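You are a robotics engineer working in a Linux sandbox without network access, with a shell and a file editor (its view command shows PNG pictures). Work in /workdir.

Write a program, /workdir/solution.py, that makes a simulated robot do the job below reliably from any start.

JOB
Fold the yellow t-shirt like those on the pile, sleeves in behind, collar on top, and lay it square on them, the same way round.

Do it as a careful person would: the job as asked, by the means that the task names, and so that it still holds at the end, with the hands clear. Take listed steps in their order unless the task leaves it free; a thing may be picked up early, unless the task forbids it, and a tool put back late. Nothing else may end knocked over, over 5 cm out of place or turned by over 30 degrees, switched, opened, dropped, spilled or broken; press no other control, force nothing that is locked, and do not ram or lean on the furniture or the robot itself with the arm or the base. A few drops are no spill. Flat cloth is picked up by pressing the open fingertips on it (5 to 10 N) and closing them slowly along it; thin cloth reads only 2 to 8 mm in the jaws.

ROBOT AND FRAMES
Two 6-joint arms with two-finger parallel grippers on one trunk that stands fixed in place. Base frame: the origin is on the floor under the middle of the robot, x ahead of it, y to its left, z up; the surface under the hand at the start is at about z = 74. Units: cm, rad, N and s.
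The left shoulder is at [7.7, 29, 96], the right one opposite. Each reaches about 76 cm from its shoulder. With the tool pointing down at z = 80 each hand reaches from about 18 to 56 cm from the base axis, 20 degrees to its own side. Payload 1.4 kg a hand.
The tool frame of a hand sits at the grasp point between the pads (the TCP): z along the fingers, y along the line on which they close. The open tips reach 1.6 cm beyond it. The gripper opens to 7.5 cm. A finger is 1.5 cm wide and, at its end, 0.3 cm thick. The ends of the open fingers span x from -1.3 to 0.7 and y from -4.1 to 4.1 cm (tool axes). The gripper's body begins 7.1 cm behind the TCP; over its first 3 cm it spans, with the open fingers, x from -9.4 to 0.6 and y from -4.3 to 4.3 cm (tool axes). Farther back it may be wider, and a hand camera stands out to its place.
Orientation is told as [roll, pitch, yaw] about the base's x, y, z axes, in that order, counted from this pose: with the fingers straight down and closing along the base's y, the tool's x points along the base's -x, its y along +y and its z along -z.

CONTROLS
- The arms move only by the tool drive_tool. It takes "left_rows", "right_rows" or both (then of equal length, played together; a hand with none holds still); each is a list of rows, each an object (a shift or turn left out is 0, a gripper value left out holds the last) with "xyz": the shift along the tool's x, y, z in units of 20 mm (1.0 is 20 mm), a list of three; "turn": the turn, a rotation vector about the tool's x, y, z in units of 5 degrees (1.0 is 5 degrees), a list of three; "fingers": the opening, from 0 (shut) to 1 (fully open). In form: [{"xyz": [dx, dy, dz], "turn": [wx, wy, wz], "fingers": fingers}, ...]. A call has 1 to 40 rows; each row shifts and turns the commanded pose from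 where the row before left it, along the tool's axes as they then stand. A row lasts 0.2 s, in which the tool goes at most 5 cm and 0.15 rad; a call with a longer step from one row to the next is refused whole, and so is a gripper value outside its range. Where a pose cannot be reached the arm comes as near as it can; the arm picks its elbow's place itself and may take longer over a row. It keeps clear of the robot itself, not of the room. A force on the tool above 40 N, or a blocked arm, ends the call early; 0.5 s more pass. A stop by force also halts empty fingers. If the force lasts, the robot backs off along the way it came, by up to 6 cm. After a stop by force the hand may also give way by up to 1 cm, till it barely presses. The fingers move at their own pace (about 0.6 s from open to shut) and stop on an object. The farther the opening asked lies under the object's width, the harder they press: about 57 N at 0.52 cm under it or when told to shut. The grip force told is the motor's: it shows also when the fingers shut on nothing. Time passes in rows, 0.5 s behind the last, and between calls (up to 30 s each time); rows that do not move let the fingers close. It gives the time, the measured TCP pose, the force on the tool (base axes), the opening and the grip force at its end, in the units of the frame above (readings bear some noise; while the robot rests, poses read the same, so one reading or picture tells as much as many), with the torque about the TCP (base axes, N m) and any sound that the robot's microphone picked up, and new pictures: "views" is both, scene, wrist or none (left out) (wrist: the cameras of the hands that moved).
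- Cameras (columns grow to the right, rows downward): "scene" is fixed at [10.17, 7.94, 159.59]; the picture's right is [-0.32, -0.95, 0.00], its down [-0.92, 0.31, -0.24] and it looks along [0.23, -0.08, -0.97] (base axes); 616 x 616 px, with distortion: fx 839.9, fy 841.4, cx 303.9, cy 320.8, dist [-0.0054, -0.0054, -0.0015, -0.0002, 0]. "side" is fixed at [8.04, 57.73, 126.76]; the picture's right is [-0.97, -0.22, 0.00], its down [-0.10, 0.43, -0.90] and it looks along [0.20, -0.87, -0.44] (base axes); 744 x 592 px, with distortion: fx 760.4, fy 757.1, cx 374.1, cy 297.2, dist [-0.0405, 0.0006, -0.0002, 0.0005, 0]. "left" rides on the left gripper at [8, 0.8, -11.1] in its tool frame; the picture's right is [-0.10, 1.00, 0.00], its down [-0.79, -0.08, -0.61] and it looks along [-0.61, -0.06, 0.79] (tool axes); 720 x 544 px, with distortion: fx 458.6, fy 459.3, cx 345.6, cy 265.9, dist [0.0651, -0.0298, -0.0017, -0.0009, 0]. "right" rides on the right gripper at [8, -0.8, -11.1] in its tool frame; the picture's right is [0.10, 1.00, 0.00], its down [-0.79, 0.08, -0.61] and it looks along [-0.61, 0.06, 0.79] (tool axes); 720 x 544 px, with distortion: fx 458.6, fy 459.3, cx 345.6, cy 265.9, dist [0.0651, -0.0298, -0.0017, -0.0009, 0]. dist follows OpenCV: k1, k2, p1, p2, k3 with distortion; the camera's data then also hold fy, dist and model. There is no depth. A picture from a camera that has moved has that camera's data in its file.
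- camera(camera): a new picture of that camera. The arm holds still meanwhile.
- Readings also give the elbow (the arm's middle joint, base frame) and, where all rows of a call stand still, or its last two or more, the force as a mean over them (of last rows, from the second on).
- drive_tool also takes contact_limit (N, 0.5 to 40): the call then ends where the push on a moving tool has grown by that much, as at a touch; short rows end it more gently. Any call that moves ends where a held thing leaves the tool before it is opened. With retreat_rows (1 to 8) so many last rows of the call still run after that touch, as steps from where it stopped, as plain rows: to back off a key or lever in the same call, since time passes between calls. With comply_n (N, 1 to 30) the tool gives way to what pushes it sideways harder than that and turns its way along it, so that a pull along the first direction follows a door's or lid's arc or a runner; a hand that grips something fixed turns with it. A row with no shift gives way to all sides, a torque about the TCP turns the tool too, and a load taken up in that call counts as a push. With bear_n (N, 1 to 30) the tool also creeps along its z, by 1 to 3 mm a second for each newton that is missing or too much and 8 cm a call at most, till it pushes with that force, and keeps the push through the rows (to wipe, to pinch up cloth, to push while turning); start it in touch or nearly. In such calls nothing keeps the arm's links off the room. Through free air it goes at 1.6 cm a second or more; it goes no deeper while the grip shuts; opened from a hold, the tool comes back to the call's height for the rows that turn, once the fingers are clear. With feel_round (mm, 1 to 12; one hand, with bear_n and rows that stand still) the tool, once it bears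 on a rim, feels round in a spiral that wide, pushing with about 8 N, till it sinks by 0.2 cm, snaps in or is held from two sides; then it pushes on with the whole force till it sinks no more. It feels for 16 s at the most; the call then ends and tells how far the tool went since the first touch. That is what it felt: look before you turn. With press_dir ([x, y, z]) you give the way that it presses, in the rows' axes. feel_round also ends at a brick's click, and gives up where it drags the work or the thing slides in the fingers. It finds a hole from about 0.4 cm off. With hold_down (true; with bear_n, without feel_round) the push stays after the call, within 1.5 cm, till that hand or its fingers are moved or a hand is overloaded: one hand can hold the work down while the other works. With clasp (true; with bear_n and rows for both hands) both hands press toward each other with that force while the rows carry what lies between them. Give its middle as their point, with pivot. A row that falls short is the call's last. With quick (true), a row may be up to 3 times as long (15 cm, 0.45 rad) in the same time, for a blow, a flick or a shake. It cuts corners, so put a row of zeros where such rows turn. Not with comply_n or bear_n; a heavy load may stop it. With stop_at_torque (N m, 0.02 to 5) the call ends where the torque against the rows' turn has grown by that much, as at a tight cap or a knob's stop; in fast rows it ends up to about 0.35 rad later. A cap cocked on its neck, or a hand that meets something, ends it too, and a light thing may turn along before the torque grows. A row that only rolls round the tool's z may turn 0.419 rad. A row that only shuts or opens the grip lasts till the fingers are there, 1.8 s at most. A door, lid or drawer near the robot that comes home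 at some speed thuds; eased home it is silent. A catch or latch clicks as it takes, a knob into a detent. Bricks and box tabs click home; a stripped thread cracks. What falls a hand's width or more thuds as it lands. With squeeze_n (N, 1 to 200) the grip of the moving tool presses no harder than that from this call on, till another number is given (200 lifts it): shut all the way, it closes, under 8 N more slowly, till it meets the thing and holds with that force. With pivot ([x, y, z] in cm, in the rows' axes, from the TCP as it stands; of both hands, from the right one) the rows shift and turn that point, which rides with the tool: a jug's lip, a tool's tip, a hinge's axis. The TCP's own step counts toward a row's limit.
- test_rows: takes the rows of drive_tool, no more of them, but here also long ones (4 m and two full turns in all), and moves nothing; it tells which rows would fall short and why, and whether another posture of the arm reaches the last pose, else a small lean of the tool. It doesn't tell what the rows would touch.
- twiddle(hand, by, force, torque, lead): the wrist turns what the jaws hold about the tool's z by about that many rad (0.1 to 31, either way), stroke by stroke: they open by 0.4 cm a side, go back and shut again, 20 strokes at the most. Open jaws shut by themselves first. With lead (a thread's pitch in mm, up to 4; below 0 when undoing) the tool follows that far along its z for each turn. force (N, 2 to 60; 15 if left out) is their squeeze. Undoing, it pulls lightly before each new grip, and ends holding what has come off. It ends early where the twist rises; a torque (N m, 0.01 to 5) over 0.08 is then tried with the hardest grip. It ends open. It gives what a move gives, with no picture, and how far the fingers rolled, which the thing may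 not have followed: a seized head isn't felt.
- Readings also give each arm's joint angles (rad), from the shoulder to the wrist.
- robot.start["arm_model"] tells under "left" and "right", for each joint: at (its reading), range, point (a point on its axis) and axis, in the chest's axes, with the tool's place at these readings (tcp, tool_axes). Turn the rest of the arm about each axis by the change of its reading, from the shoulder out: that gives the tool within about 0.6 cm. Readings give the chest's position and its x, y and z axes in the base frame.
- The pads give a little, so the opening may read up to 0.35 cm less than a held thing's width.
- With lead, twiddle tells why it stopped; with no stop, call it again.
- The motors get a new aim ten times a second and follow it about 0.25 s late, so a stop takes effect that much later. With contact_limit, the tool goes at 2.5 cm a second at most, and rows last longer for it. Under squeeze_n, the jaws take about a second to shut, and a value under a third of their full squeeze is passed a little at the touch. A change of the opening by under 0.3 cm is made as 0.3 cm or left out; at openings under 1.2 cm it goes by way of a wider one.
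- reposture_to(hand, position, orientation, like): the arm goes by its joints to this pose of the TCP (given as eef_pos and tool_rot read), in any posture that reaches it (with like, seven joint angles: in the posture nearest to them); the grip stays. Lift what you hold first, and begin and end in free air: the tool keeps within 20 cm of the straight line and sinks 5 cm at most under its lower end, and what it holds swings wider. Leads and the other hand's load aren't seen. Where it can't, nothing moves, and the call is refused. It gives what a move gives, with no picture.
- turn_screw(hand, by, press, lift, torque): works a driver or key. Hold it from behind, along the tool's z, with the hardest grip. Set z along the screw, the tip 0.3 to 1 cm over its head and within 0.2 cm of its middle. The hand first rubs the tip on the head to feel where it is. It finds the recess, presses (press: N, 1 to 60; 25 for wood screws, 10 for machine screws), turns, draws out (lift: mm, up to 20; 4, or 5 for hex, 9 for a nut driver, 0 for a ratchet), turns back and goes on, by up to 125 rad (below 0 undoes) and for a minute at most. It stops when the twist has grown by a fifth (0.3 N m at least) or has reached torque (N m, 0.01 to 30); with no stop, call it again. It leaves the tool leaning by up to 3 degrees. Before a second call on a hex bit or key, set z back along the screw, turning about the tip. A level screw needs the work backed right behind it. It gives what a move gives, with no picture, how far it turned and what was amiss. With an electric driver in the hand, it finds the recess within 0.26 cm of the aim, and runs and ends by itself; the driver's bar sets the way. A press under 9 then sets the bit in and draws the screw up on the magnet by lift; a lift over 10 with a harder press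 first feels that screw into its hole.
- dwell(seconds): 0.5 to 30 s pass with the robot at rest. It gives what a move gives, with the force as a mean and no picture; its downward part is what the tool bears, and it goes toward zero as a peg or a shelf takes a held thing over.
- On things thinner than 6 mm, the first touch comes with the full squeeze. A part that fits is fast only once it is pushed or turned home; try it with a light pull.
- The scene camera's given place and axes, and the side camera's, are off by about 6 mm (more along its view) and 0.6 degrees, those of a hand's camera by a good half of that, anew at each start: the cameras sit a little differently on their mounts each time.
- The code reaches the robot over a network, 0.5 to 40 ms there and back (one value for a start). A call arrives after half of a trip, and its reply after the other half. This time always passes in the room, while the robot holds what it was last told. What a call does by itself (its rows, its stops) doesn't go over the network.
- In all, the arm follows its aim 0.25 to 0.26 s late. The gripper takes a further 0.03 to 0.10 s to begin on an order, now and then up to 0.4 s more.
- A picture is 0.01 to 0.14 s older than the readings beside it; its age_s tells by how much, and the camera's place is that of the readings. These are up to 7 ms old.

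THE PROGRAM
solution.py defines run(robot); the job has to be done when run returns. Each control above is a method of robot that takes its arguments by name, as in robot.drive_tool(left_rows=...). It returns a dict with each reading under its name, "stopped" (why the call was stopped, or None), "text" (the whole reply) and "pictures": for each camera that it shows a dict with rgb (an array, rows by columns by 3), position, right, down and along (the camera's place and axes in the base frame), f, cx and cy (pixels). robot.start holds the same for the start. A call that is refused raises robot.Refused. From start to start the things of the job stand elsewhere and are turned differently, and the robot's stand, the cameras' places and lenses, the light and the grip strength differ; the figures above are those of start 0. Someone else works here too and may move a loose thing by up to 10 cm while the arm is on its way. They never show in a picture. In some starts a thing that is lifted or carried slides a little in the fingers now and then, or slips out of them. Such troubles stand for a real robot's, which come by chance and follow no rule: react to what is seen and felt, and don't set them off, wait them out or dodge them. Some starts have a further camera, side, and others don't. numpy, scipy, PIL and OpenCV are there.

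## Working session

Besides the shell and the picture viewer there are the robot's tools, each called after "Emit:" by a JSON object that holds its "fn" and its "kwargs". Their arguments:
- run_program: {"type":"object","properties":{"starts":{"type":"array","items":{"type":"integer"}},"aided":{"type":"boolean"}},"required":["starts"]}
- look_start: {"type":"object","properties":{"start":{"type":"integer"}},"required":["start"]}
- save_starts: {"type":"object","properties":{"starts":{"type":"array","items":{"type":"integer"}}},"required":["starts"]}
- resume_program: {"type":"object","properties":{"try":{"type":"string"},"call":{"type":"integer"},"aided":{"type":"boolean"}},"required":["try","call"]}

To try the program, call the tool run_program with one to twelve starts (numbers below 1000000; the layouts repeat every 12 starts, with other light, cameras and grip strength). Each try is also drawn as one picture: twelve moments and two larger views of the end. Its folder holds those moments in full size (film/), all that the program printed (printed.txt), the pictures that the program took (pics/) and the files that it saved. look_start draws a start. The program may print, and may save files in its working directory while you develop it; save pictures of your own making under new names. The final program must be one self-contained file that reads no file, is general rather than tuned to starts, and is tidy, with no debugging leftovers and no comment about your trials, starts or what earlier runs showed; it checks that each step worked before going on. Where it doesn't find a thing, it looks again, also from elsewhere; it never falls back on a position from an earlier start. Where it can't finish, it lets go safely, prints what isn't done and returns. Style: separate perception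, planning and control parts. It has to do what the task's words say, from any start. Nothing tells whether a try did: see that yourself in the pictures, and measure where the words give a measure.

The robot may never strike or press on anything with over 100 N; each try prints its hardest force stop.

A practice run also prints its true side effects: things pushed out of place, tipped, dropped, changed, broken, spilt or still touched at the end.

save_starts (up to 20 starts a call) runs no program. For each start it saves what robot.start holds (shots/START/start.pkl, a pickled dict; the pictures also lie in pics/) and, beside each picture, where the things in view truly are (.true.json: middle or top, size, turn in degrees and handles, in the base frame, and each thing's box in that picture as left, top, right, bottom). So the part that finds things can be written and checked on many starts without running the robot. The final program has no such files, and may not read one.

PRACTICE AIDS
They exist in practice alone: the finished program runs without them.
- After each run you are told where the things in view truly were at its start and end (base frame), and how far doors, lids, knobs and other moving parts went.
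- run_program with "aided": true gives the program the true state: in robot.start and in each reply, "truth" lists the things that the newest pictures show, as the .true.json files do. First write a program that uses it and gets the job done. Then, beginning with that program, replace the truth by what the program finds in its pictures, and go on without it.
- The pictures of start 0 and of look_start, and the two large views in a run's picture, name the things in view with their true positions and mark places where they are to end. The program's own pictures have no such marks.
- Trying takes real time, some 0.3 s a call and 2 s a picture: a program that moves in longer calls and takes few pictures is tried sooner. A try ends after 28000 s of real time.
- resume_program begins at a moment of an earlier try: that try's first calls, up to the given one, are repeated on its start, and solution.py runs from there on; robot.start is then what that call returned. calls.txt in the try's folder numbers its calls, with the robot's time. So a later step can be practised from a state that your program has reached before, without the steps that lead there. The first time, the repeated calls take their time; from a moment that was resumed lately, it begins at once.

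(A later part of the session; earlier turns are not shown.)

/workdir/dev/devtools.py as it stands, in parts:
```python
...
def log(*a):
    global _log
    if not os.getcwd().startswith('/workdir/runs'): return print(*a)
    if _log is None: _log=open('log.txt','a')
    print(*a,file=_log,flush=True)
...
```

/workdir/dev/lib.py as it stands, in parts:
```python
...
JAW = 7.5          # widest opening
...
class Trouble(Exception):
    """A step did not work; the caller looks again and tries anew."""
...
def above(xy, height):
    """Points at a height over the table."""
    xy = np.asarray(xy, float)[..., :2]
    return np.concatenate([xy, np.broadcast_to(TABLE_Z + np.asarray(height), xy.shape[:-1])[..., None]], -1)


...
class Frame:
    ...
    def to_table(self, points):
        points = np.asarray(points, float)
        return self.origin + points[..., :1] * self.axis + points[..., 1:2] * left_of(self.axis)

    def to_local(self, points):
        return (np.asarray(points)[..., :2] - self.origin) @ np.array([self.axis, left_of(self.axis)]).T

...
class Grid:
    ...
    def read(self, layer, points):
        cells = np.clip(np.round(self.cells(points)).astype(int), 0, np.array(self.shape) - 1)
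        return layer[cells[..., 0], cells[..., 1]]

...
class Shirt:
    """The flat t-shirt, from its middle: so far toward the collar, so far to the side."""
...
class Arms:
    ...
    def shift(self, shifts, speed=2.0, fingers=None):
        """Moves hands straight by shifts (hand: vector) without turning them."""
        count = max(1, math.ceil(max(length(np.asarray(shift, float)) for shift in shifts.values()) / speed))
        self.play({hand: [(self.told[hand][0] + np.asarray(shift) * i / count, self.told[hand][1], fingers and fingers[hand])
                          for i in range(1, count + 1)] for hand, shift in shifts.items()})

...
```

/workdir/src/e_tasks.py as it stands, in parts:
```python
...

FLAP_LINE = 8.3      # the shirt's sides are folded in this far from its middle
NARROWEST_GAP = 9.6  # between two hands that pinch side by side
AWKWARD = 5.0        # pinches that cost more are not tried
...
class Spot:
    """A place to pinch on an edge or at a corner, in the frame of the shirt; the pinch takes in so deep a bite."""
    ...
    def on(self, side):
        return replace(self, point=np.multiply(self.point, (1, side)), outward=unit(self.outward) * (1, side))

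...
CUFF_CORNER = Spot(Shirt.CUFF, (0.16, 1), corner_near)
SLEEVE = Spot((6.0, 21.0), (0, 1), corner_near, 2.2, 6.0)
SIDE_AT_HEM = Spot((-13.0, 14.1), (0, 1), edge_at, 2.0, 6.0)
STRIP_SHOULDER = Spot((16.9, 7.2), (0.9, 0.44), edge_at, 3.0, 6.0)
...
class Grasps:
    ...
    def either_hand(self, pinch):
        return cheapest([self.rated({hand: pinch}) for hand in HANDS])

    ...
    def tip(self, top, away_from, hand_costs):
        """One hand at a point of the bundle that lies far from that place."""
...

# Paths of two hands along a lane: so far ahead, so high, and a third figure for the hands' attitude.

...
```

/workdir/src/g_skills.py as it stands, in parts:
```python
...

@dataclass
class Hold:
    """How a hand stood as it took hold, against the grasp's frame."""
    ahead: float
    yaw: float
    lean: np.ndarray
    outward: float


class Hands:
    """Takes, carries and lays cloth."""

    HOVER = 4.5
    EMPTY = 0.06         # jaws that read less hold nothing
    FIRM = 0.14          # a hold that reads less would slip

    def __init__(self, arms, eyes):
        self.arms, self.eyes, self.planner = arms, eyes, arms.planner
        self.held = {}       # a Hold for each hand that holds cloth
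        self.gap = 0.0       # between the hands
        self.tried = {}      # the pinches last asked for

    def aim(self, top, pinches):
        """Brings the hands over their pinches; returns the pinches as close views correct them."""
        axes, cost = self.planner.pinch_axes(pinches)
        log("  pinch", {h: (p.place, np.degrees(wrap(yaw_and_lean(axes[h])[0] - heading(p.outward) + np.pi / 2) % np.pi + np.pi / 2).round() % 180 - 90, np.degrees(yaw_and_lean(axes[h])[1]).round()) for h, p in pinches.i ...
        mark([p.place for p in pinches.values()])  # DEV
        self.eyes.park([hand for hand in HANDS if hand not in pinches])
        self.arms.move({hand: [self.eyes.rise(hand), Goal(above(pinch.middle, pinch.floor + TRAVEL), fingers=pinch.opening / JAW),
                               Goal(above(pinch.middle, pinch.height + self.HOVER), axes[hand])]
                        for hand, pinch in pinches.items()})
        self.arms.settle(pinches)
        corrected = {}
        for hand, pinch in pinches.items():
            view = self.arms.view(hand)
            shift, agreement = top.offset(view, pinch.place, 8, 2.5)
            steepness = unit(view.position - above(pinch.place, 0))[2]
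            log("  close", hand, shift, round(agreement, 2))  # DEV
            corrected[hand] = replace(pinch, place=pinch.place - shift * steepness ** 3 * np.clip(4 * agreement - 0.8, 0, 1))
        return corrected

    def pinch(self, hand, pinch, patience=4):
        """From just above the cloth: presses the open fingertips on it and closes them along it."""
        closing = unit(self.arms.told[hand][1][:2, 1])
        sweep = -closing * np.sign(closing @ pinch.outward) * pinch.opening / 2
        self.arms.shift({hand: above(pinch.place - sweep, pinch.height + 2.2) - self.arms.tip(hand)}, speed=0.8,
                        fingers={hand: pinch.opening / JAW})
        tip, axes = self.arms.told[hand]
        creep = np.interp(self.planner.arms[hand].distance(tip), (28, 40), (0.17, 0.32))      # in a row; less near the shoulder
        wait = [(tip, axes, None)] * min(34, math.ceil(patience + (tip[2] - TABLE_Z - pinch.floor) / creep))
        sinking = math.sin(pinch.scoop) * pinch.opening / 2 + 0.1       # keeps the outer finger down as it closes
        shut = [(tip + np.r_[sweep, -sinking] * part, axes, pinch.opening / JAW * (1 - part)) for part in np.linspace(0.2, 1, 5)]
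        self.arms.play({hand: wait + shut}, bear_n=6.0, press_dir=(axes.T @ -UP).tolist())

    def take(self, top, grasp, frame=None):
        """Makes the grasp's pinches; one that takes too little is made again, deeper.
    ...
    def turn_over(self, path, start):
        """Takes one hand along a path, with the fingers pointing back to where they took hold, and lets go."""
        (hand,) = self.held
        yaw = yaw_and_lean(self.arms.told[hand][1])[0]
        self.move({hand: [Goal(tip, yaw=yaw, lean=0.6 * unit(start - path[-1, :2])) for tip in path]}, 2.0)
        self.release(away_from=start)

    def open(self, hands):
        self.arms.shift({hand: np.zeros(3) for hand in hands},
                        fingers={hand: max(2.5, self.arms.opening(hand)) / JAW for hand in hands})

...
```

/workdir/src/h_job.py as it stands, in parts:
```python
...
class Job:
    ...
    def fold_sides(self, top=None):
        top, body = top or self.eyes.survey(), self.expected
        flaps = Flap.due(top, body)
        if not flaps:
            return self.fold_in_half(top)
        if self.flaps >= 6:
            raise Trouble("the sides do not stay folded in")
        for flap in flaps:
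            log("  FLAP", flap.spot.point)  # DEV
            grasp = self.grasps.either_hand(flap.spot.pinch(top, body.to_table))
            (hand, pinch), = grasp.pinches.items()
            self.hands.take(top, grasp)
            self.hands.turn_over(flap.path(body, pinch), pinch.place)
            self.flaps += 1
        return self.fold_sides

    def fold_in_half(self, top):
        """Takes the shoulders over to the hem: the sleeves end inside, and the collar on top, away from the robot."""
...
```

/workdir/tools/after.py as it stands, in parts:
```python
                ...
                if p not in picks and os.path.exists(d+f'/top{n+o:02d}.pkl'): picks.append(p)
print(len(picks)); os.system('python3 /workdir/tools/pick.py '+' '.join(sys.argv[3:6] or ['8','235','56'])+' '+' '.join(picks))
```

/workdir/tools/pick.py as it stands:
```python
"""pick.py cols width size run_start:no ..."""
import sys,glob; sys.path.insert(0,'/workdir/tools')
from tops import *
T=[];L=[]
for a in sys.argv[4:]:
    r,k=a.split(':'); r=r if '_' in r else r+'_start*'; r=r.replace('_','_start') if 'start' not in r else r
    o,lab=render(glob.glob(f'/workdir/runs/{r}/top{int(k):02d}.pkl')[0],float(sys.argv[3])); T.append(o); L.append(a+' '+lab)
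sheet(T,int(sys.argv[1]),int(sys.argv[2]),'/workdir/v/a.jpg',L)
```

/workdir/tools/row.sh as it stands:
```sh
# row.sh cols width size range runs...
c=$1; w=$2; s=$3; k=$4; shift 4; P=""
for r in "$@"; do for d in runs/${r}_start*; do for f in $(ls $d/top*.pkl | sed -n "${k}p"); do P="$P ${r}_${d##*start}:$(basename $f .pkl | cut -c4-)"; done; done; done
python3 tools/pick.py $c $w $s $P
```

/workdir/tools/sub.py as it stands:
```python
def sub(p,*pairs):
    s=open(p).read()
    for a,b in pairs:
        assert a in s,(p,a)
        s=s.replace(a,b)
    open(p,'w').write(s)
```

```bash
cd /workdir && cp -r src src_v4 && python3 - <<'E'
import sys,re; sys.path.insert(0,'/workdir/tools')
from sub import sub
s=open('src/e_tasks.py').read()
a=s.index('@dataclass\nclass Flap:'); b=s.index('# Paths of two hands along a lane')
s=s[:a]+'''@dataclass
class Flap:
    """A part of the shirt's side that one hand folds in."""
    spot: Spot
    line: float          # the fold's outer edge is to pass the pinch so far from the shirt's middle
    drift: float         # so far the hand goes toward the collar, which makes the side below it follow
    slack: float         # so much cloth may lie bunched between the fold and the pinch
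    overshoot: float     # a narrow flap turns over only if it is first taken so much too far

    @classmethod
    def due(cls, top, body):
        """The flap to fold next: first the sleeves, then what of the sides has not followed them.

        The second side makes up for the width that the first one has left."""
        outline = body.to_local(top.outline)

        def outermost(side, near, far):
            part = outline[(near < outline[:, 0]) & (outline[:, 0] < far)]
            if not len(part):
                raise Trouble("the shirt has shifted")
            return part[side * part[:, 1] > (side * part[:, 1]).max() - 0.4].mean(0)

        def line(side, near, far, width):
            other = abs(outermost(-side, near, far)[1])
            return width / 2 + (np.clip(0.8 * (width / 2 - other), -1.0, 0.8) if other < width / 2 + 3 else 0.0)

        for side in (1, -1):
            cuff = outermost(side, 1, 15)
            if abs(cuff[1]) > 12.5:
                bunched = np.clip(0.5 * (Shirt.CUFF[1] - abs(cuff[1])), 0.0, 2.0)
                return cls(replace(SLEEVE.on(side), point=cuff), line(side, -2, 10, WAIST_WIDTH), 1.8, bunched, 0.0)
        side = max((1, -1), key=lambda side: abs(outermost(side, -20, -11)[1]))
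        if abs(outermost(side, -20, -11)[1]) > HEM_WIDTH / 2 + 1.6:
            corner = outline[(outline @ (-0.6, side) * (outline[:, 0] < -8)).argmax()]
            return cls(replace(SIDE_AT_HEM.on(side), point=corner + (4.5, 0)), line(side, -20, -11, HEM_WIDTH), 0.5, 0.0, 4.0)
        return None

    def path(self, body, pinch):
        """A low arch over the line of the fold."""
        start = body.to_local(pinch.place)
        across = max(2 * (abs(start[1]) - self.line) - 1.0 + self.slack, 3.0)
        farthest = across + self.overshoot
        peak = 2.6 + 0.3 * farthest
        arch = [(0.17 * farthest, 0.55 * peak), (0.5 * farthest, peak)]
        arch += [(farthest, peak - 0.3), (farthest - 0.8, 3.5)] if self.overshoot else [(0.87 * across, 0.65 * peak + 0.3)]
        inward, heights = np.array(arch + [(across, 2.1)]).T
        return above(body.to_table(start + np.c_[self.drift * np.minimum(inward / across, 1), -np.sign(start[1]) * inward]), heights)


'''+s[b:]
s=s.replace("FLAP_LINE = 8.3      # the shirt's sides are folded in this far from its middle\n","WAIST_WIDTH = 17.0   # of the shirt with its sides folded in; it spreads a little as it is folded in half\nHEM_WIDTH = 18.4\n")
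s=s.replace("SLEEVE = Spot((6.0, 21.0), (0, 1), corner_near, 2.2, 6.0)","SLEEVE = Spot((6.0, 21.0), (0, 1), edge_at, 2.2, 6.0)").replace("SIDE_AT_HEM = Spot((-13.0, 14.1)","SIDE_AT_HEM = Spot((-14.5, 14.1)")
open('src/e_tasks.py','w').write(s)
sub('src/h_job.py',
('''        flaps = Flap.due(top, body)
        if not flaps:
            return self.fold_in_half(top)
        if self.flaps >= 6:
            raise Trouble("the sides do not stay folded in")
        for flap in flaps:
            log("  FLAP", flap.spot.point)  # DEV
            grasp = self.grasps.either_hand(flap.spot.pinch(top, body.to_table))
            (hand, pinch), = grasp.pinches.items()
            self.hands.take(top, grasp)
            self.hands.turn_over(flap.path(body, pinch), pinch.place)
            self.flaps += 1
        return self.fold_sides
''','''        flap = Flap.due(top, body)
        log("  WIDTHS", widths(body.to_local(top.outline)))  # DEV
        if flap is None:
            return self.fold_in_half(top)
        if self.flaps >= 7:
            raise Trouble("the sides do not stay folded in")
        log("  FLAP", flap.spot.point, round(flap.line, 1), round(flap.slack, 1))  # DEV
        grasp = self.grasps.either_hand(flap.spot.pinch(top, body.to_table))
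        (pinch,) = grasp.pinches.values()
        self.hands.take(top, grasp)
        self.hands.turn_over(flap.path(body, pinch), pinch.place)
        self.flaps += 1
        return self.fold_sides
'''))
sub('src/g_skills.py',
('''        self.arms.shift({hand: above(pinch.place - sweep, pinch.height + 2.2) - self.arms.tip(hand)}, speed=0.8,
                        fingers={hand: pinch.opening / JAW})
''','''        skid = 1.5 * self.arms.told[hand][1][:2, 2]       # of leaning fingers, as they are pressed down
        self.arms.shift({hand: above(pinch.place - sweep - skid, pinch.height + 2.2) - self.arms.tip(hand)}, speed=0.8,
                        fingers={hand: pinch.opening / JAW})
'''))
open('dev/devtools.py','a').write('''
def widths(o):
    return ' '.join('/'.join(f"{(s*o[np.abs(o[:,0]-x)<1.5,1]).max():.1f}" if (np.abs(o[:,0]-x)<1.5).any() else '-' for s in(1,-1)) for x in(13,7,1,-5,-11,-17))
''')
E
grep -n FLAP_LINE src/*; python3 tools/build.py dev "CFG['stop']=('spread',)" && python3 dev/replay.py 081 29 7 9 2>&1 | grep -v "^t=\|close\|HELD" | cut -c1-170; ls runs/081_start26/pics | tail -40 | tr '\n' ' '; grep -n "peek" -B3 runs/081_start26/log.txt | head -20 | cut -c1-170
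```

```text
--- top 7
  FLAT (43.3,1.2,178) folds[] misfit 0.43 [49. 39.] None
  WIDTHS 18.3/16.8 21.4/19.3 17.6/17.9 13.6/13.7 14.0/13.7 14.1/15.7
  FLAP [ 6.8 21.3] 8.5 0.6
  pinch {'right': (array([ 36. , -17.8]), 0.0, array([0., 0.]))} 0.01
--- top 8
  WIDTHS 17.8/15.9 21.7/19.1 18.5/18.5 13.2/13.4 10.9/10.7 7.5/7.9
  FLAP [ 6.7 21.6] 8.5 0.4
  pinch {'right': (array([ 36.1, -18.2]), 0.0, array([0., 0.]))} 0.01
--- top 9
  WIDTHS 9.1/9.4 9.3/8.8 9.5/8.9 10.3/9.7 10.0/9.6 7.8/8.3
  STRIP (44.2,1.2,176) size [37.2 19.7] h0.6 fill 0.90 stray 0.7
  pinch {'left': (array([31.3,  8.7]), -1.0, array([-11., -28.])), 'right': (array([29.2, -5.1]), 1.0, array([-5., 24.]))} 0.86
  HALVE (30.2,1.8,356) held [14.   0.3] hem [0. 0.] 19.7
455_right.json 455_right.png 459_right.json 459_right.png 463_right.json 463_right.png 467_right.json 467_right.png 470_scene.json 470_scene.png 474_left.json 474_left.png 478_left.json 478_left.png 482_left.json 482_left.png 483_right.json 483_right.png 490_left.json 490_left.png 493_right.json 493_right.png 502_scene.json 502_scene.png 506_left.json 506_left.png 512_right.json 512_right.png 529_scene.json 529_scene.png 533_right.json 533_right.png 545_scene.json 545_scene.png 549_left.json 549_left.png 553_left.json 553_left.png 554_right.json 554_right.png 344-t=523.8 (57s) r:[52.8 3.5 74.6] e[0.3 0.1 0.1] 1.6d F[-4. -5. 10.] w0.67  
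345-  HELD [0.49, 0.67] 10.1
346-t=525.1 (15s) l:[53.6 11.2 78.1] e[-0.1 -0.1 -0.7] 1.9d F[ 5. -1. -0.] w0.49 r:[50.6 0.5 77. ] e[-0.4 -0.3 -0.6] 2.0d F[ 2. 1. -1.] w0.66  
347:  peek left 45 19
348-t=526.4 (14s) l:[54.4 15. 78.3] e[-0.1 -0.3 -0.6] 1.2d F[ 4. 0. -0.] w0.49 r:[52.7 5.2 79.1] e[ 0. -0.2 0.1] 1.1d F[-3. -2. 1.] w0.66  
349:  peek right 64 0
--
387-t=573.8 (45s) r:[53.9 4.7 74.6] e[0.4 0.3 0.1] 2.9d F[-5. -5. 8.] w0.67  
388-  HELD [0.55, 0.67] 9.6
389-t=575.4 (16s) l:[54.3 12.1 77.9] e[ 0.2 -0.1 -0.7] 0.6d F[ 4. -1. -0.] w0.54 r:[52.3 2. 77.3] e[-0.2 -0.2 -0.6] 1.5d F[ 4. 2. -2.] w0.66  
390:  peek left 64 0
391-t=576.9 (16s) l:[54.2 16.1 78.3] e[-0.2 -0.1 -0.7] 0.7d F[ 5. -0. -1.] w0.54 r:[53.6 6.8 79.1] e[0.2 0.2 0.1] 0.9d F[-4. -2. 1.] w0.66  
392:  peek right 23 41
--
430-t=638.1 (44s) r:[54.8 5.5 74.5] e[0.6 0.3 0.1] 2.4d F[-3. -3. 7.] w0.68  
431-  HELD [0.67, 0.68] 9.6
432-t=639.6 (19s) l:[54.3 13. 77.8] e[-0.1 0.1 -0.7] 0.4d F[ 5. -0. -1.] w0.65 r:[53.3 2.5 76.8] e[-0.2 -0.2 -0.7] 2.0d F[ 2. 2. -2.] w0.67  
433:  peek left 49 15
434-t=640.9 (19s) l:[54.4 16.7 78.2] e[-0.3 -0. -0.8] 0.9d F[ 6. -1. -1.] w0.65 r:[54.5 7.6 79.7] e[0.3 0.3 0.6] 1.9d F[-3. -2. 2.] w0.67  
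435:  peek right 64 0
```

Emit:
{"fn": "resume_program", "kwargs": {"try": "081_start29", "call": 162, "aided": true}}

```text
start 29: the program ran to its end; ended at 527 s after 215 calls; force stops 0; side effects: none; picture: runs/086_start29/film.png
truly, at the start (base frame, cm): yellow t-shirt middle [38.1, -11.4, 76.2], its own corners (two of the hem, then the upper outer ends) [[31.6, -14.7, 75.7], [32.6, -11.6, 74.1], [37.8, -14.3, 74.1], [35.1, -0.2, 74.1]], the middle of its top edge [41.9, -10.6, 74.4], 24% lying open; folded red t-shirt middle [29.7, -39.1, 79.1], turned -88.0 degrees; folded white t-shirt middle [29.7, -39.6, 77.0], turned -87.0 degrees; folded blue t-shirt middle [30.2, -39.1, 75.0], turned -90.0 degrees
truly, at the end (base frame, cm): yellow t-shirt middle [30.1, -39.3, 81.8], its own corners (two of the hem, then the upper outer ends) [[38.4, -34.6, 82.1], [37.2, -44.9, 81.2], [32.6, -39.7, 82.1], [31.6, -39.4, 80.6]], the middle of its top edge [37.3, -38.2, 80.7], 26% lying open; folded red t-shirt middle [29.7, -39.1, 79.1], turned -88.0 degrees; folded white t-shirt middle [29.7, -39.6, 77.0], turned -87.0 degrees; folded blue t-shirt middle [30.2, -39.1, 75.0], turned -90.0 degrees
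```

```bash
cd /workdir; grep "WIDTHS\|FLAP\|STRIP\|HALVE\|PACKET\|peek\|overhang\|FINAL\|TROUBLE\|PILE\|STEP\|END" runs/086_start29/log.txt | cut -c1-150; sh tools/row.sh 6 310 46 2,12 086
```

```text
STEP check_flat t 225.3 call 162
  WIDTHS 18.2/16.9 21.4/19.3 17.5/17.9 13.5/13.8 14.0/13.7 14.1/15.8
  FLAP [ 6.7 21.3] 8.5 0.6
STEP fold_sides t 250.4 call 180
  WIDTHS 9.7/16.9 10.0/19.3 10.3/17.9 11.1/13.8 11.9/13.7 12.0/15.2
  FLAP [  5.3 -19.3] 7.5 1.5
STEP fold_sides t 275.0 call 198
  WIDTHS 9.7/7.9 10.0/7.4 10.4/7.5 11.2/7.6 11.9/7.9 12.0/9.7
  FLAP [-14.1  11.8] 8.9 0.0
STEP fold_sides t 297.8 call 216
  WIDTHS 10.1/7.5 10.6/6.9 10.6/6.9 10.6/6.9 10.3/7.0 9.8/8.7
  STRIP (44.7,-0.2,179) size [38.6 18.3] h0.6 fill 0.94 stray 0.9
  HALVE (29.6,0.1,359) held [15.1 -0.1] hem [ 0.5 -0.5] 17.3
STEP lay_on_pile t 334.2 call 236
  PILE (29.6,-40.0,2) size [18.8 16.9] h5.0 fill 0.94 stray 0.2
  PACKET (48.8,-0.5,358) size [18.6 18.9] h1.5 fill 0.96 stray 0.4 [-0.7  1.6]
  overhang [0.8 0.4] extra [1.  0.5]
  peek left 53 11
  peek right 0 64
  TROUBLE a pinch left the lower half of the packet behind
STEP lay_on_pile t 391.3 call 277
  PILE (29.6,-39.9,3) size [18.9 16.9] h5.0 fill 0.94 stray 0.2
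  PACKET (49.0,-0.2,356) size [18.8 18.6] h1.5 fill 0.94 stray 0.7 [-0.4  1.1]
  overhang [ 0.3 -0.1] extra [1.5 0. ]
  peek left 39 25
  peek right 0 64
  TROUBLE a pinch left the lower half of the packet behind
STEP lay_on_pile t 446.1 call 318
  PILE (29.6,-39.9,3) size [18.8 16.8] h5.0 fill 0.94 stray 0.1
  PACKET (49.3,0.6,356) size [18.7 18.6] h1.5 fill 0.93 stray 0.5 [-0.5  1.3]
  overhang [ 1.  -1.1] extra [1.4 0. ]
  peek left 18 46
  peek right 0 64
STEP inspect t 507.0 call 361
  FINAL (30.6,-39.8,358) size [18.4 18.3] h9.0 fill 0.88 stray 0.3 [ 1. -0.] -5.0 edges 2.0 [-0.6  1.3]
END cpu 30 real 677
```

View /workdir/v/a.jpg

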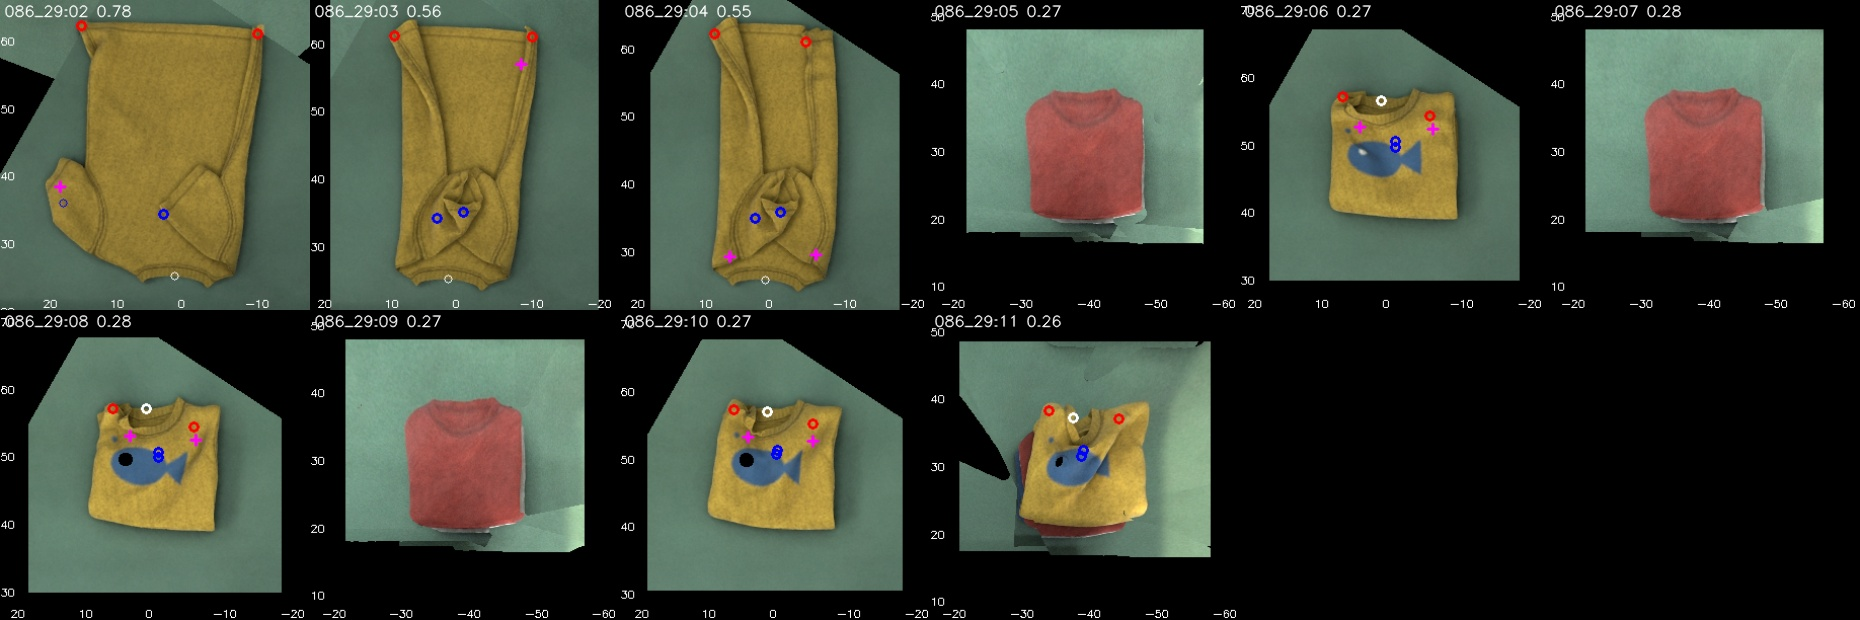

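```bash
cd /workdir && wc -l src/* && cat src/h_job.py
```

```text
   280 src/a_geometry.py
   182 src/b_cameras.py
   133 src/c1_scene.py
   178 src/c2_shirt.py
    91 src/c3_pile.py
   230 src/d_motion.py
   372 src/e_tasks.py
   133 src/f_control.py
   322 src/g_skills.py
   267 src/h_job.py
  2188 total


# ======================================================================================
# The job
# ======================================================================================

class Job:
    """Each step looks at the shirt, checks the step before it, acts, and returns the step that comes next."""

    MAX_STEPS = 120

    def __init__(self, robot):
        self.start, self.refused = robot.start, robot.Refused
        self.start = start_of(robot)  # DEV
        models = {hand: ArmModel(self.start, hand) for hand in HANDS}
        self.room = Room()
        planner = MotionPlanner(models, self.room)
        self.arms = Arms(robot, planner, Calibration(models))
        self.eyes = Eyes(self.arms, self.room)
        self.hands = Hands(self.arms, self.eyes)
        self.grasps, self.sites, self.recogniser = Grasps(planner), Sites(planner), Recogniser()
        self.lays = []           # the names of the lays since the last trouble
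        self.lane = None         # of the last lay
        self.flaps = 0           # so many side folds since the shirt lay flat
        self.expected = None     # how the shirt is to lie when it is flat
        self.hem = None          # where it lay as the shoulders were folded over it
        self.deeper = {}         # so much is added to each hand's bite of the packet, after it took too little
        self.refusals = Counter()

    def run(self):
        step, misses = self.get_bearings, 0
        step = restore(self) or step  # DEV
        for _ in range(self.MAX_STEPS):
            if checkpoint(self, step): return True  # DEV
            try:
                step, misses = step(), 0
            except (Trouble, self.refused) as trouble:
                log("  TROUBLE", trouble)  # DEV
                self.grasps.failed += [(hand, pinch.place) for hand, pinch in self.hands.tried.items()]
                misses = misses + 1 if isinstance(trouble, Missed) else 0
                if not 0 < misses < 3:
                    self.let_go()
                    step = self.spread if self.room.pile else self.get_bearings
            if step is None:
                return True
        return False

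    def passes(self, check, *faults):
        """Faults are 1 at their limits. Each refusal makes that check a little milder, so the job comes to an end."""
        passed = max(faults) < 1 + 0.1 * self.refusals[check]
        self.refusals[check] += not passed
        return passed

    def let_go(self):
        """After trouble: cloth that still hangs from a hand is laid on the table."""
        hanging = [hand for hand in self.hands.held if self.arms.opening(hand) > Hands.EMPTY
                   and self.arms.tip(hand)[2] > TABLE_Z + 10]
        with suppress(Trouble, self.refused):
            self.hands.release([hand for hand in HANDS if hand not in hanging[:1]])
            if hanging:
                self.lays = []
                self.eyes.park([OTHER[hanging[0]]])
                self.lay_by_one_tip(self.arms.tip(hanging[0])[:2])
        with suppress(Trouble, self.refused):
            self.hands.release()

    def get_bearings(self):
        views = [View(name, picture) for name, picture in self.start["pictures"].items()]
        for view in views:
            self.room.add(view)
        self.room.update()
        views = self.eyes.calibrate(self.eyes.survey(2.0).centre) + self.eyes.scan_table()
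        self.find_pile(find_patch(views, RED, 5.0, self.room.heights < TABLE_Z + Room.WALL))
        return self.spread

    def find_pile(self, near):
        if near is None:
            raise Trouble("the pile is not in sight")
        self.room.pile = pile_in(self.eyes.survey_stack(RED, near))
        self.room.update()
        log("  PILE", show(self.room.pile))  # DEV

    # Spreading the shirt out, face down with its collar toward the robot

    def best_hang(self, top, earlier):
        """The hang that leads soonest to a flat shirt, with its grasp; earlier are the lays before it, the last first."""
        layout, yoke = self.recogniser.recognise(top)
        grasp = self.grasps.for_hang(top, SHOULDER_HANG, yoke) if earlier[:1] != [SHOULDER_HANG.name] else None
        options = [(0.7 * grasp.cost, SHOULDER_HANG, grasp)] if grasp else []
        for hang in OTHER_HANGS:
            grasp = self.grasps.for_hang(top, hang, layout)
            if grasp and earlier[:3].count(hang.name) < 2:
                cost = 0.7 * grasp.cost + 0.2 * self.sites.lane(hang.lay(), HANDS, hang.width)[1]
                options.append((hang.detour + cost + 1.5 * earlier[:2].count(hang.name), hang, grasp))
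        return min(options, key=lambda option: option[0])[1:] if options else None

    def spread(self, top=None):
        top = top or self.eyes.survey(0.6 if self.lane else 2.0)
        two_handed = list(takewhile(lambda name: name != BY_ONE_TIP.name, reversed(self.lays)))
        best = self.best_hang(top, two_handed) if len(two_handed) < 11 else None
        if best:
            return self.hang(top, *best)
        if two_handed and two_handed.count(BY_APEX.name) < 2:
            grasp = self.grasps.apex(top, self.lane.axis)
            log("  APEX", round(grasp.gap, 1), round(grasp.cost, 1))  # DEV
            if grasp.cost < AWKWARD and grasp.gap > 14:
                self.lay_by_both_hands(top, grasp, BY_APEX, grasp.gap + 3)
                return self.spread
        if self.lays[-2:] == [BY_ONE_TIP.name] * 2:
            grasp = self.grasps.ends(top, self.lane.axis)
            log("  ENDS", round(grasp.gap, 1), round(grasp.cost, 1))  # DEV
            if grasp.cost < AWKWARD and grasp.gap > 28:
                self.lay_by_both_hands(top, grasp, BY_BOTH_ENDS, 45)
                return self.spread
        hand_costs = {hand: self.sites.lane(BY_ONE_TIP, [hand], 0)[1] for hand in HANDS}
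        grasp = self.grasps.tip(top, self.lane.origin if self.lays and not two_handed else top.centre,
                                {hand: cost - min(hand_costs.values()) for hand, cost in hand_costs.items()})
        self.hands.take(top, grasp)
        self.lay_by_one_tip(grasp.frame.origin)
        return self.spread

    def lay_by_one_tip(self, place):
        """The point that hung lowest comes to lie at the lane's far end; it is mostly a corner."""
        self.lane, self.hands.gap = self.sites.lane(BY_ONE_TIP, self.hands.held, 0)[0], 0.0
        log("  LAY tip", show(self.lane))  # DEV
        self.hands.lift(BY_ONE_TIP, Frame(place, 0.0), self.lane)
        self.lay_down(BY_ONE_TIP)

    def lay_by_both_hands(self, top, grasp, lay, width):
        lane, cost = self.sites.lane(lay, HANDS, width)
        log("  LAY", lay.name, show(lane), round(cost, 1))  # DEV
        self.hands.take(top, grasp)
        self.hands.lift(lay, grasp.frame, lane)
        self.lane = lane if abs(self.hands.gap - width) < 4 else self.sites.lane(lay, HANDS, self.hands.gap)[0]
        if self.lane is not lane: log("  RELANE", show(self.lane))  # DEV
        self.lay_down(lay)

    def lay_down(self, lay):
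        self.hands.lay(lay, self.lane)
        self.lays.append(lay.name)
        self.hands.tried, self.grasps.failed = {}, []

    def hang(self, top, hang, grasp):
        self.lay_by_both_hands(top, grasp, hang.lay(), hang.width)
        if hang.detour:
            return self.spread
        self.expected = Layout(self.lane.to_table(hang.laid(np.zeros(2))), self.lane.turn + np.pi, np.zeros((0, 2)))
        return self.check_flat

    def check_flat(self):
        top = self.eyes.survey()
        body = self.expected.fitted(top, sleeves=False).fitted(top, sleeves=False)
        cloth = body.to_local(top.points)
        sleeves = [np.sum(side * cloth[:, 1] > Shirt.HEM[1] + 1) * top.grid.step ** 2 for side in (1, -1)]
        log("  FLAT", show(body), np.round(sleeves), top.print_at)  # DEV
        if min(sleeves) < 10 or top.print_at is not None or not self.passes("flat", body.misfit / 0.5):
            return self.lay_again(top)
        self.expected, self.flaps = body, 0
        self.lays = []
        return self.fold_sides(top)

    def lay_again(self, top):
        """Hanging by the shoulders once more mostly smooths the shirt, unless its collar has turned over."""
        yoke = Yoke.near(top, self.expected.to_table(Shirt.NECK), self.expected.turn)
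        reach = np.ptp(self.expected.to_local(top.outline)[:, 0])
        log("  AGAIN", round(yoke.misfit, 2), round(reach, 1))  # DEV
        worth_it = reach > 35.0 and yoke.misfit < 0.6 and self.lays[-3:] != [SHOULDER_HANG.name] * 3
        grasp = self.grasps.for_hang(top, SHOULDER_HANG, yoke if worth_it and yoke.face < 0 else None)
        return self.hang(top, SHOULDER_HANG, grasp) if grasp else self.spread(top)

    # Folding

    def fold_sides(self, top=None):
        top, body = top or self.eyes.survey(), self.expected
        flap = Flap.due(top, body)
        log("  WIDTHS", widths(body.to_local(top.outline)))  # DEV
        if flap is None:
            return self.fold_in_half(top)
        if self.flaps >= 7:
            raise Trouble("the sides do not stay folded in")
        log("  FLAP", flap.spot.point, round(flap.line, 1), round(flap.slack, 1))  # DEV
        grasp = self.grasps.either_hand(flap.spot.pinch(top, body.to_table))
        (pinch,) = grasp.pinches.values()
        self.hands.take(top, grasp)
        self.hands.turn_over(flap.path(body, pinch), pinch.place)
        self.flaps += 1
        return self.fold_sides

    def fold_in_half(self, top):
        """Takes the shoulders over to the hem: the sleeves end inside, and the collar on top, away from the robot."""
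        strip = Packet.around(top, self.expected.turn)
        log("  STRIP", show(strip))  # DEV
        if not self.passes("strip", *np.abs(strip.size - (37.5, 17.8)) / 2.5, (1 - strip.filled) / 0.16):
            raise Trouble("the sides are not folded in neatly")
        corner = replace(STRIP_SHOULDER, point=strip.size / 2 - (1.8, 1.6))
        grasp = self.grasps.either_way([spot.pinch(top, strip.to_table, height=0.6, scoop=0.08) for spot in corner.pair()])
        lane = Frame(grasp.frame.origin, strip.turn + np.pi)
        held = strip.to_local(lane.origin)
        self.hands.take(top, grasp, lane)
        self.hands.gap += 0.3
        self.hands.fold_along(lane, SHOULDER_LIFT)
        guess = Hem(strip.to_table((HEM_DRAW - strip.size[0] / 2, 0)), lane.turn, strip.size[1])
        self.hem = guess.seen_in(self.arms.view("scene"))
        log("  HALVE", show(lane), "held", held, "hem", guess.to_local(self.hem.origin), round(self.hem.width, 1))  # DEV
        self.hands.fold_along(Frame(self.hem.to_table((0, -held[1])), lane.turn), halving_path(held[0] - strip.size[0] / 2 + 0.7))
        self.hands.release(away_from=lane.to_table((-50, 0)))
        self.deeper = dict.fromkeys(HANDS, 0.0)
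        return self.lay_on_pile

    # Laying the folded shirt on the pile

    def lay_on_pile(self):
        """Takes the packet by its sides, and lays it on the pile from its fold on."""
        self.find_pile(self.room.pile.origin)
        top = self.eyes.survey(1.5)
        packet, pile = Packet.around(top, self.hem.turn), self.room.pile
        log("  PACKET", show(packet), top.print_at is not None and packet.to_local(top.print_at))  # DEV
        if top.print_at is None or not self.passes("packet", *np.abs(packet.size - pile.size - 0.8) / 3.0, (1 - packet.filled) / 0.18):
            raise Trouble("the shirt is not folded neatly")
        grasp = self.grasps.packet_sides(top, packet, self.hem, self.deeper, pile.turn)
        self.hands.take(top, grasp)
        missed = self.hands.left_behind(grasp.frame)
        tlog(self.arms)  # DEV
        if missed:
            self.deeper.update({hand: self.deeper[hand] + 1.2 for hand in missed})
            self.hands.bear([(grasp.frame, 0, 1.5, 0.0)], 2.0)
            self.hands.release(away_from=grasp.frame.origin, sweep=2.0)
            raise Missed("a pinch left the lower half of the packet behind")
        held = packet.to_local(grasp.frame.origin)
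        drop, level = held[0] + packet.size[0] / 2 + 0.5, pile.height + 1.0
        lane = Frame(pile.to_table(held - [drop - 0.5, 0]), pile.turn)
        raising = raising_path(level + drop + 3)
        ahead, height, pitch = raising[-1]
        raised = Frame(grasp.frame.to_table((ahead, 0)), grasp.frame.turn)
        self.hands.bear([(grasp.frame, *point) for point in raising]
                        + [(raised.toward(lane, part), 0, height, pitch) for part in (0.33, 0.67, 1)], 2.5)
        self.hands.bear([(lane, *point) for point in lowering_path(drop, level)], 2.0)
        self.hands.release(away_from=lane.to_table((drop, 0)), sweep=2.0)
        return self.inspect

    def inspect(self):
        """Ends the job where the shirt lies neatly on the pile; else it is taken off again."""
        pile = self.room.pile
        top = self.eyes.survey_stack(YELLOW, pile.origin)
        packet = Packet.around(top, pile.turn)
        edges = np.abs(np.abs(pile.to_local(packet.corners())) - pile.size / 2)
        log("  FINAL", show(packet), pile.to_local(packet.origin), np.degrees(wrap(packet.turn - pile.turn)).round(1), "edges", edges.max().round(1), top.print_at is not None and packet.to_local(top.print_at))  # DEV
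        if CFG.get('again'): return self.take_off_pile(top)  # DEV
        if top.print_at is None or not self.passes("final", edges.max() / 2.5, (1 - packet.filled) / 0.15, packet.stray / 1.5):
            return self.take_off_pile(top)
        self.eyes.park()
        return None

    def take_off_pile(self, top):
        pile = self.room.pile
        place = top.points[length(top.points - (top.centre + pile.origin) / 2).argmin()]
        grasp = self.grasps.either_hand(Pinch(place, left_of(pile.axis), 4.5, pile.height + 3.0, 0.0, floor=pile.height))
        self.hands.take(top, grasp)
        self.hands.carry([(grasp.frame, 0, pile.height + 28)], 2.5)
        self.lays = []
        self.lay_by_one_tip(place)
        return self.spread


def run(robot):
    if not Job(robot).run():
        print("The shirt is not folded and laid on the pile.")
```

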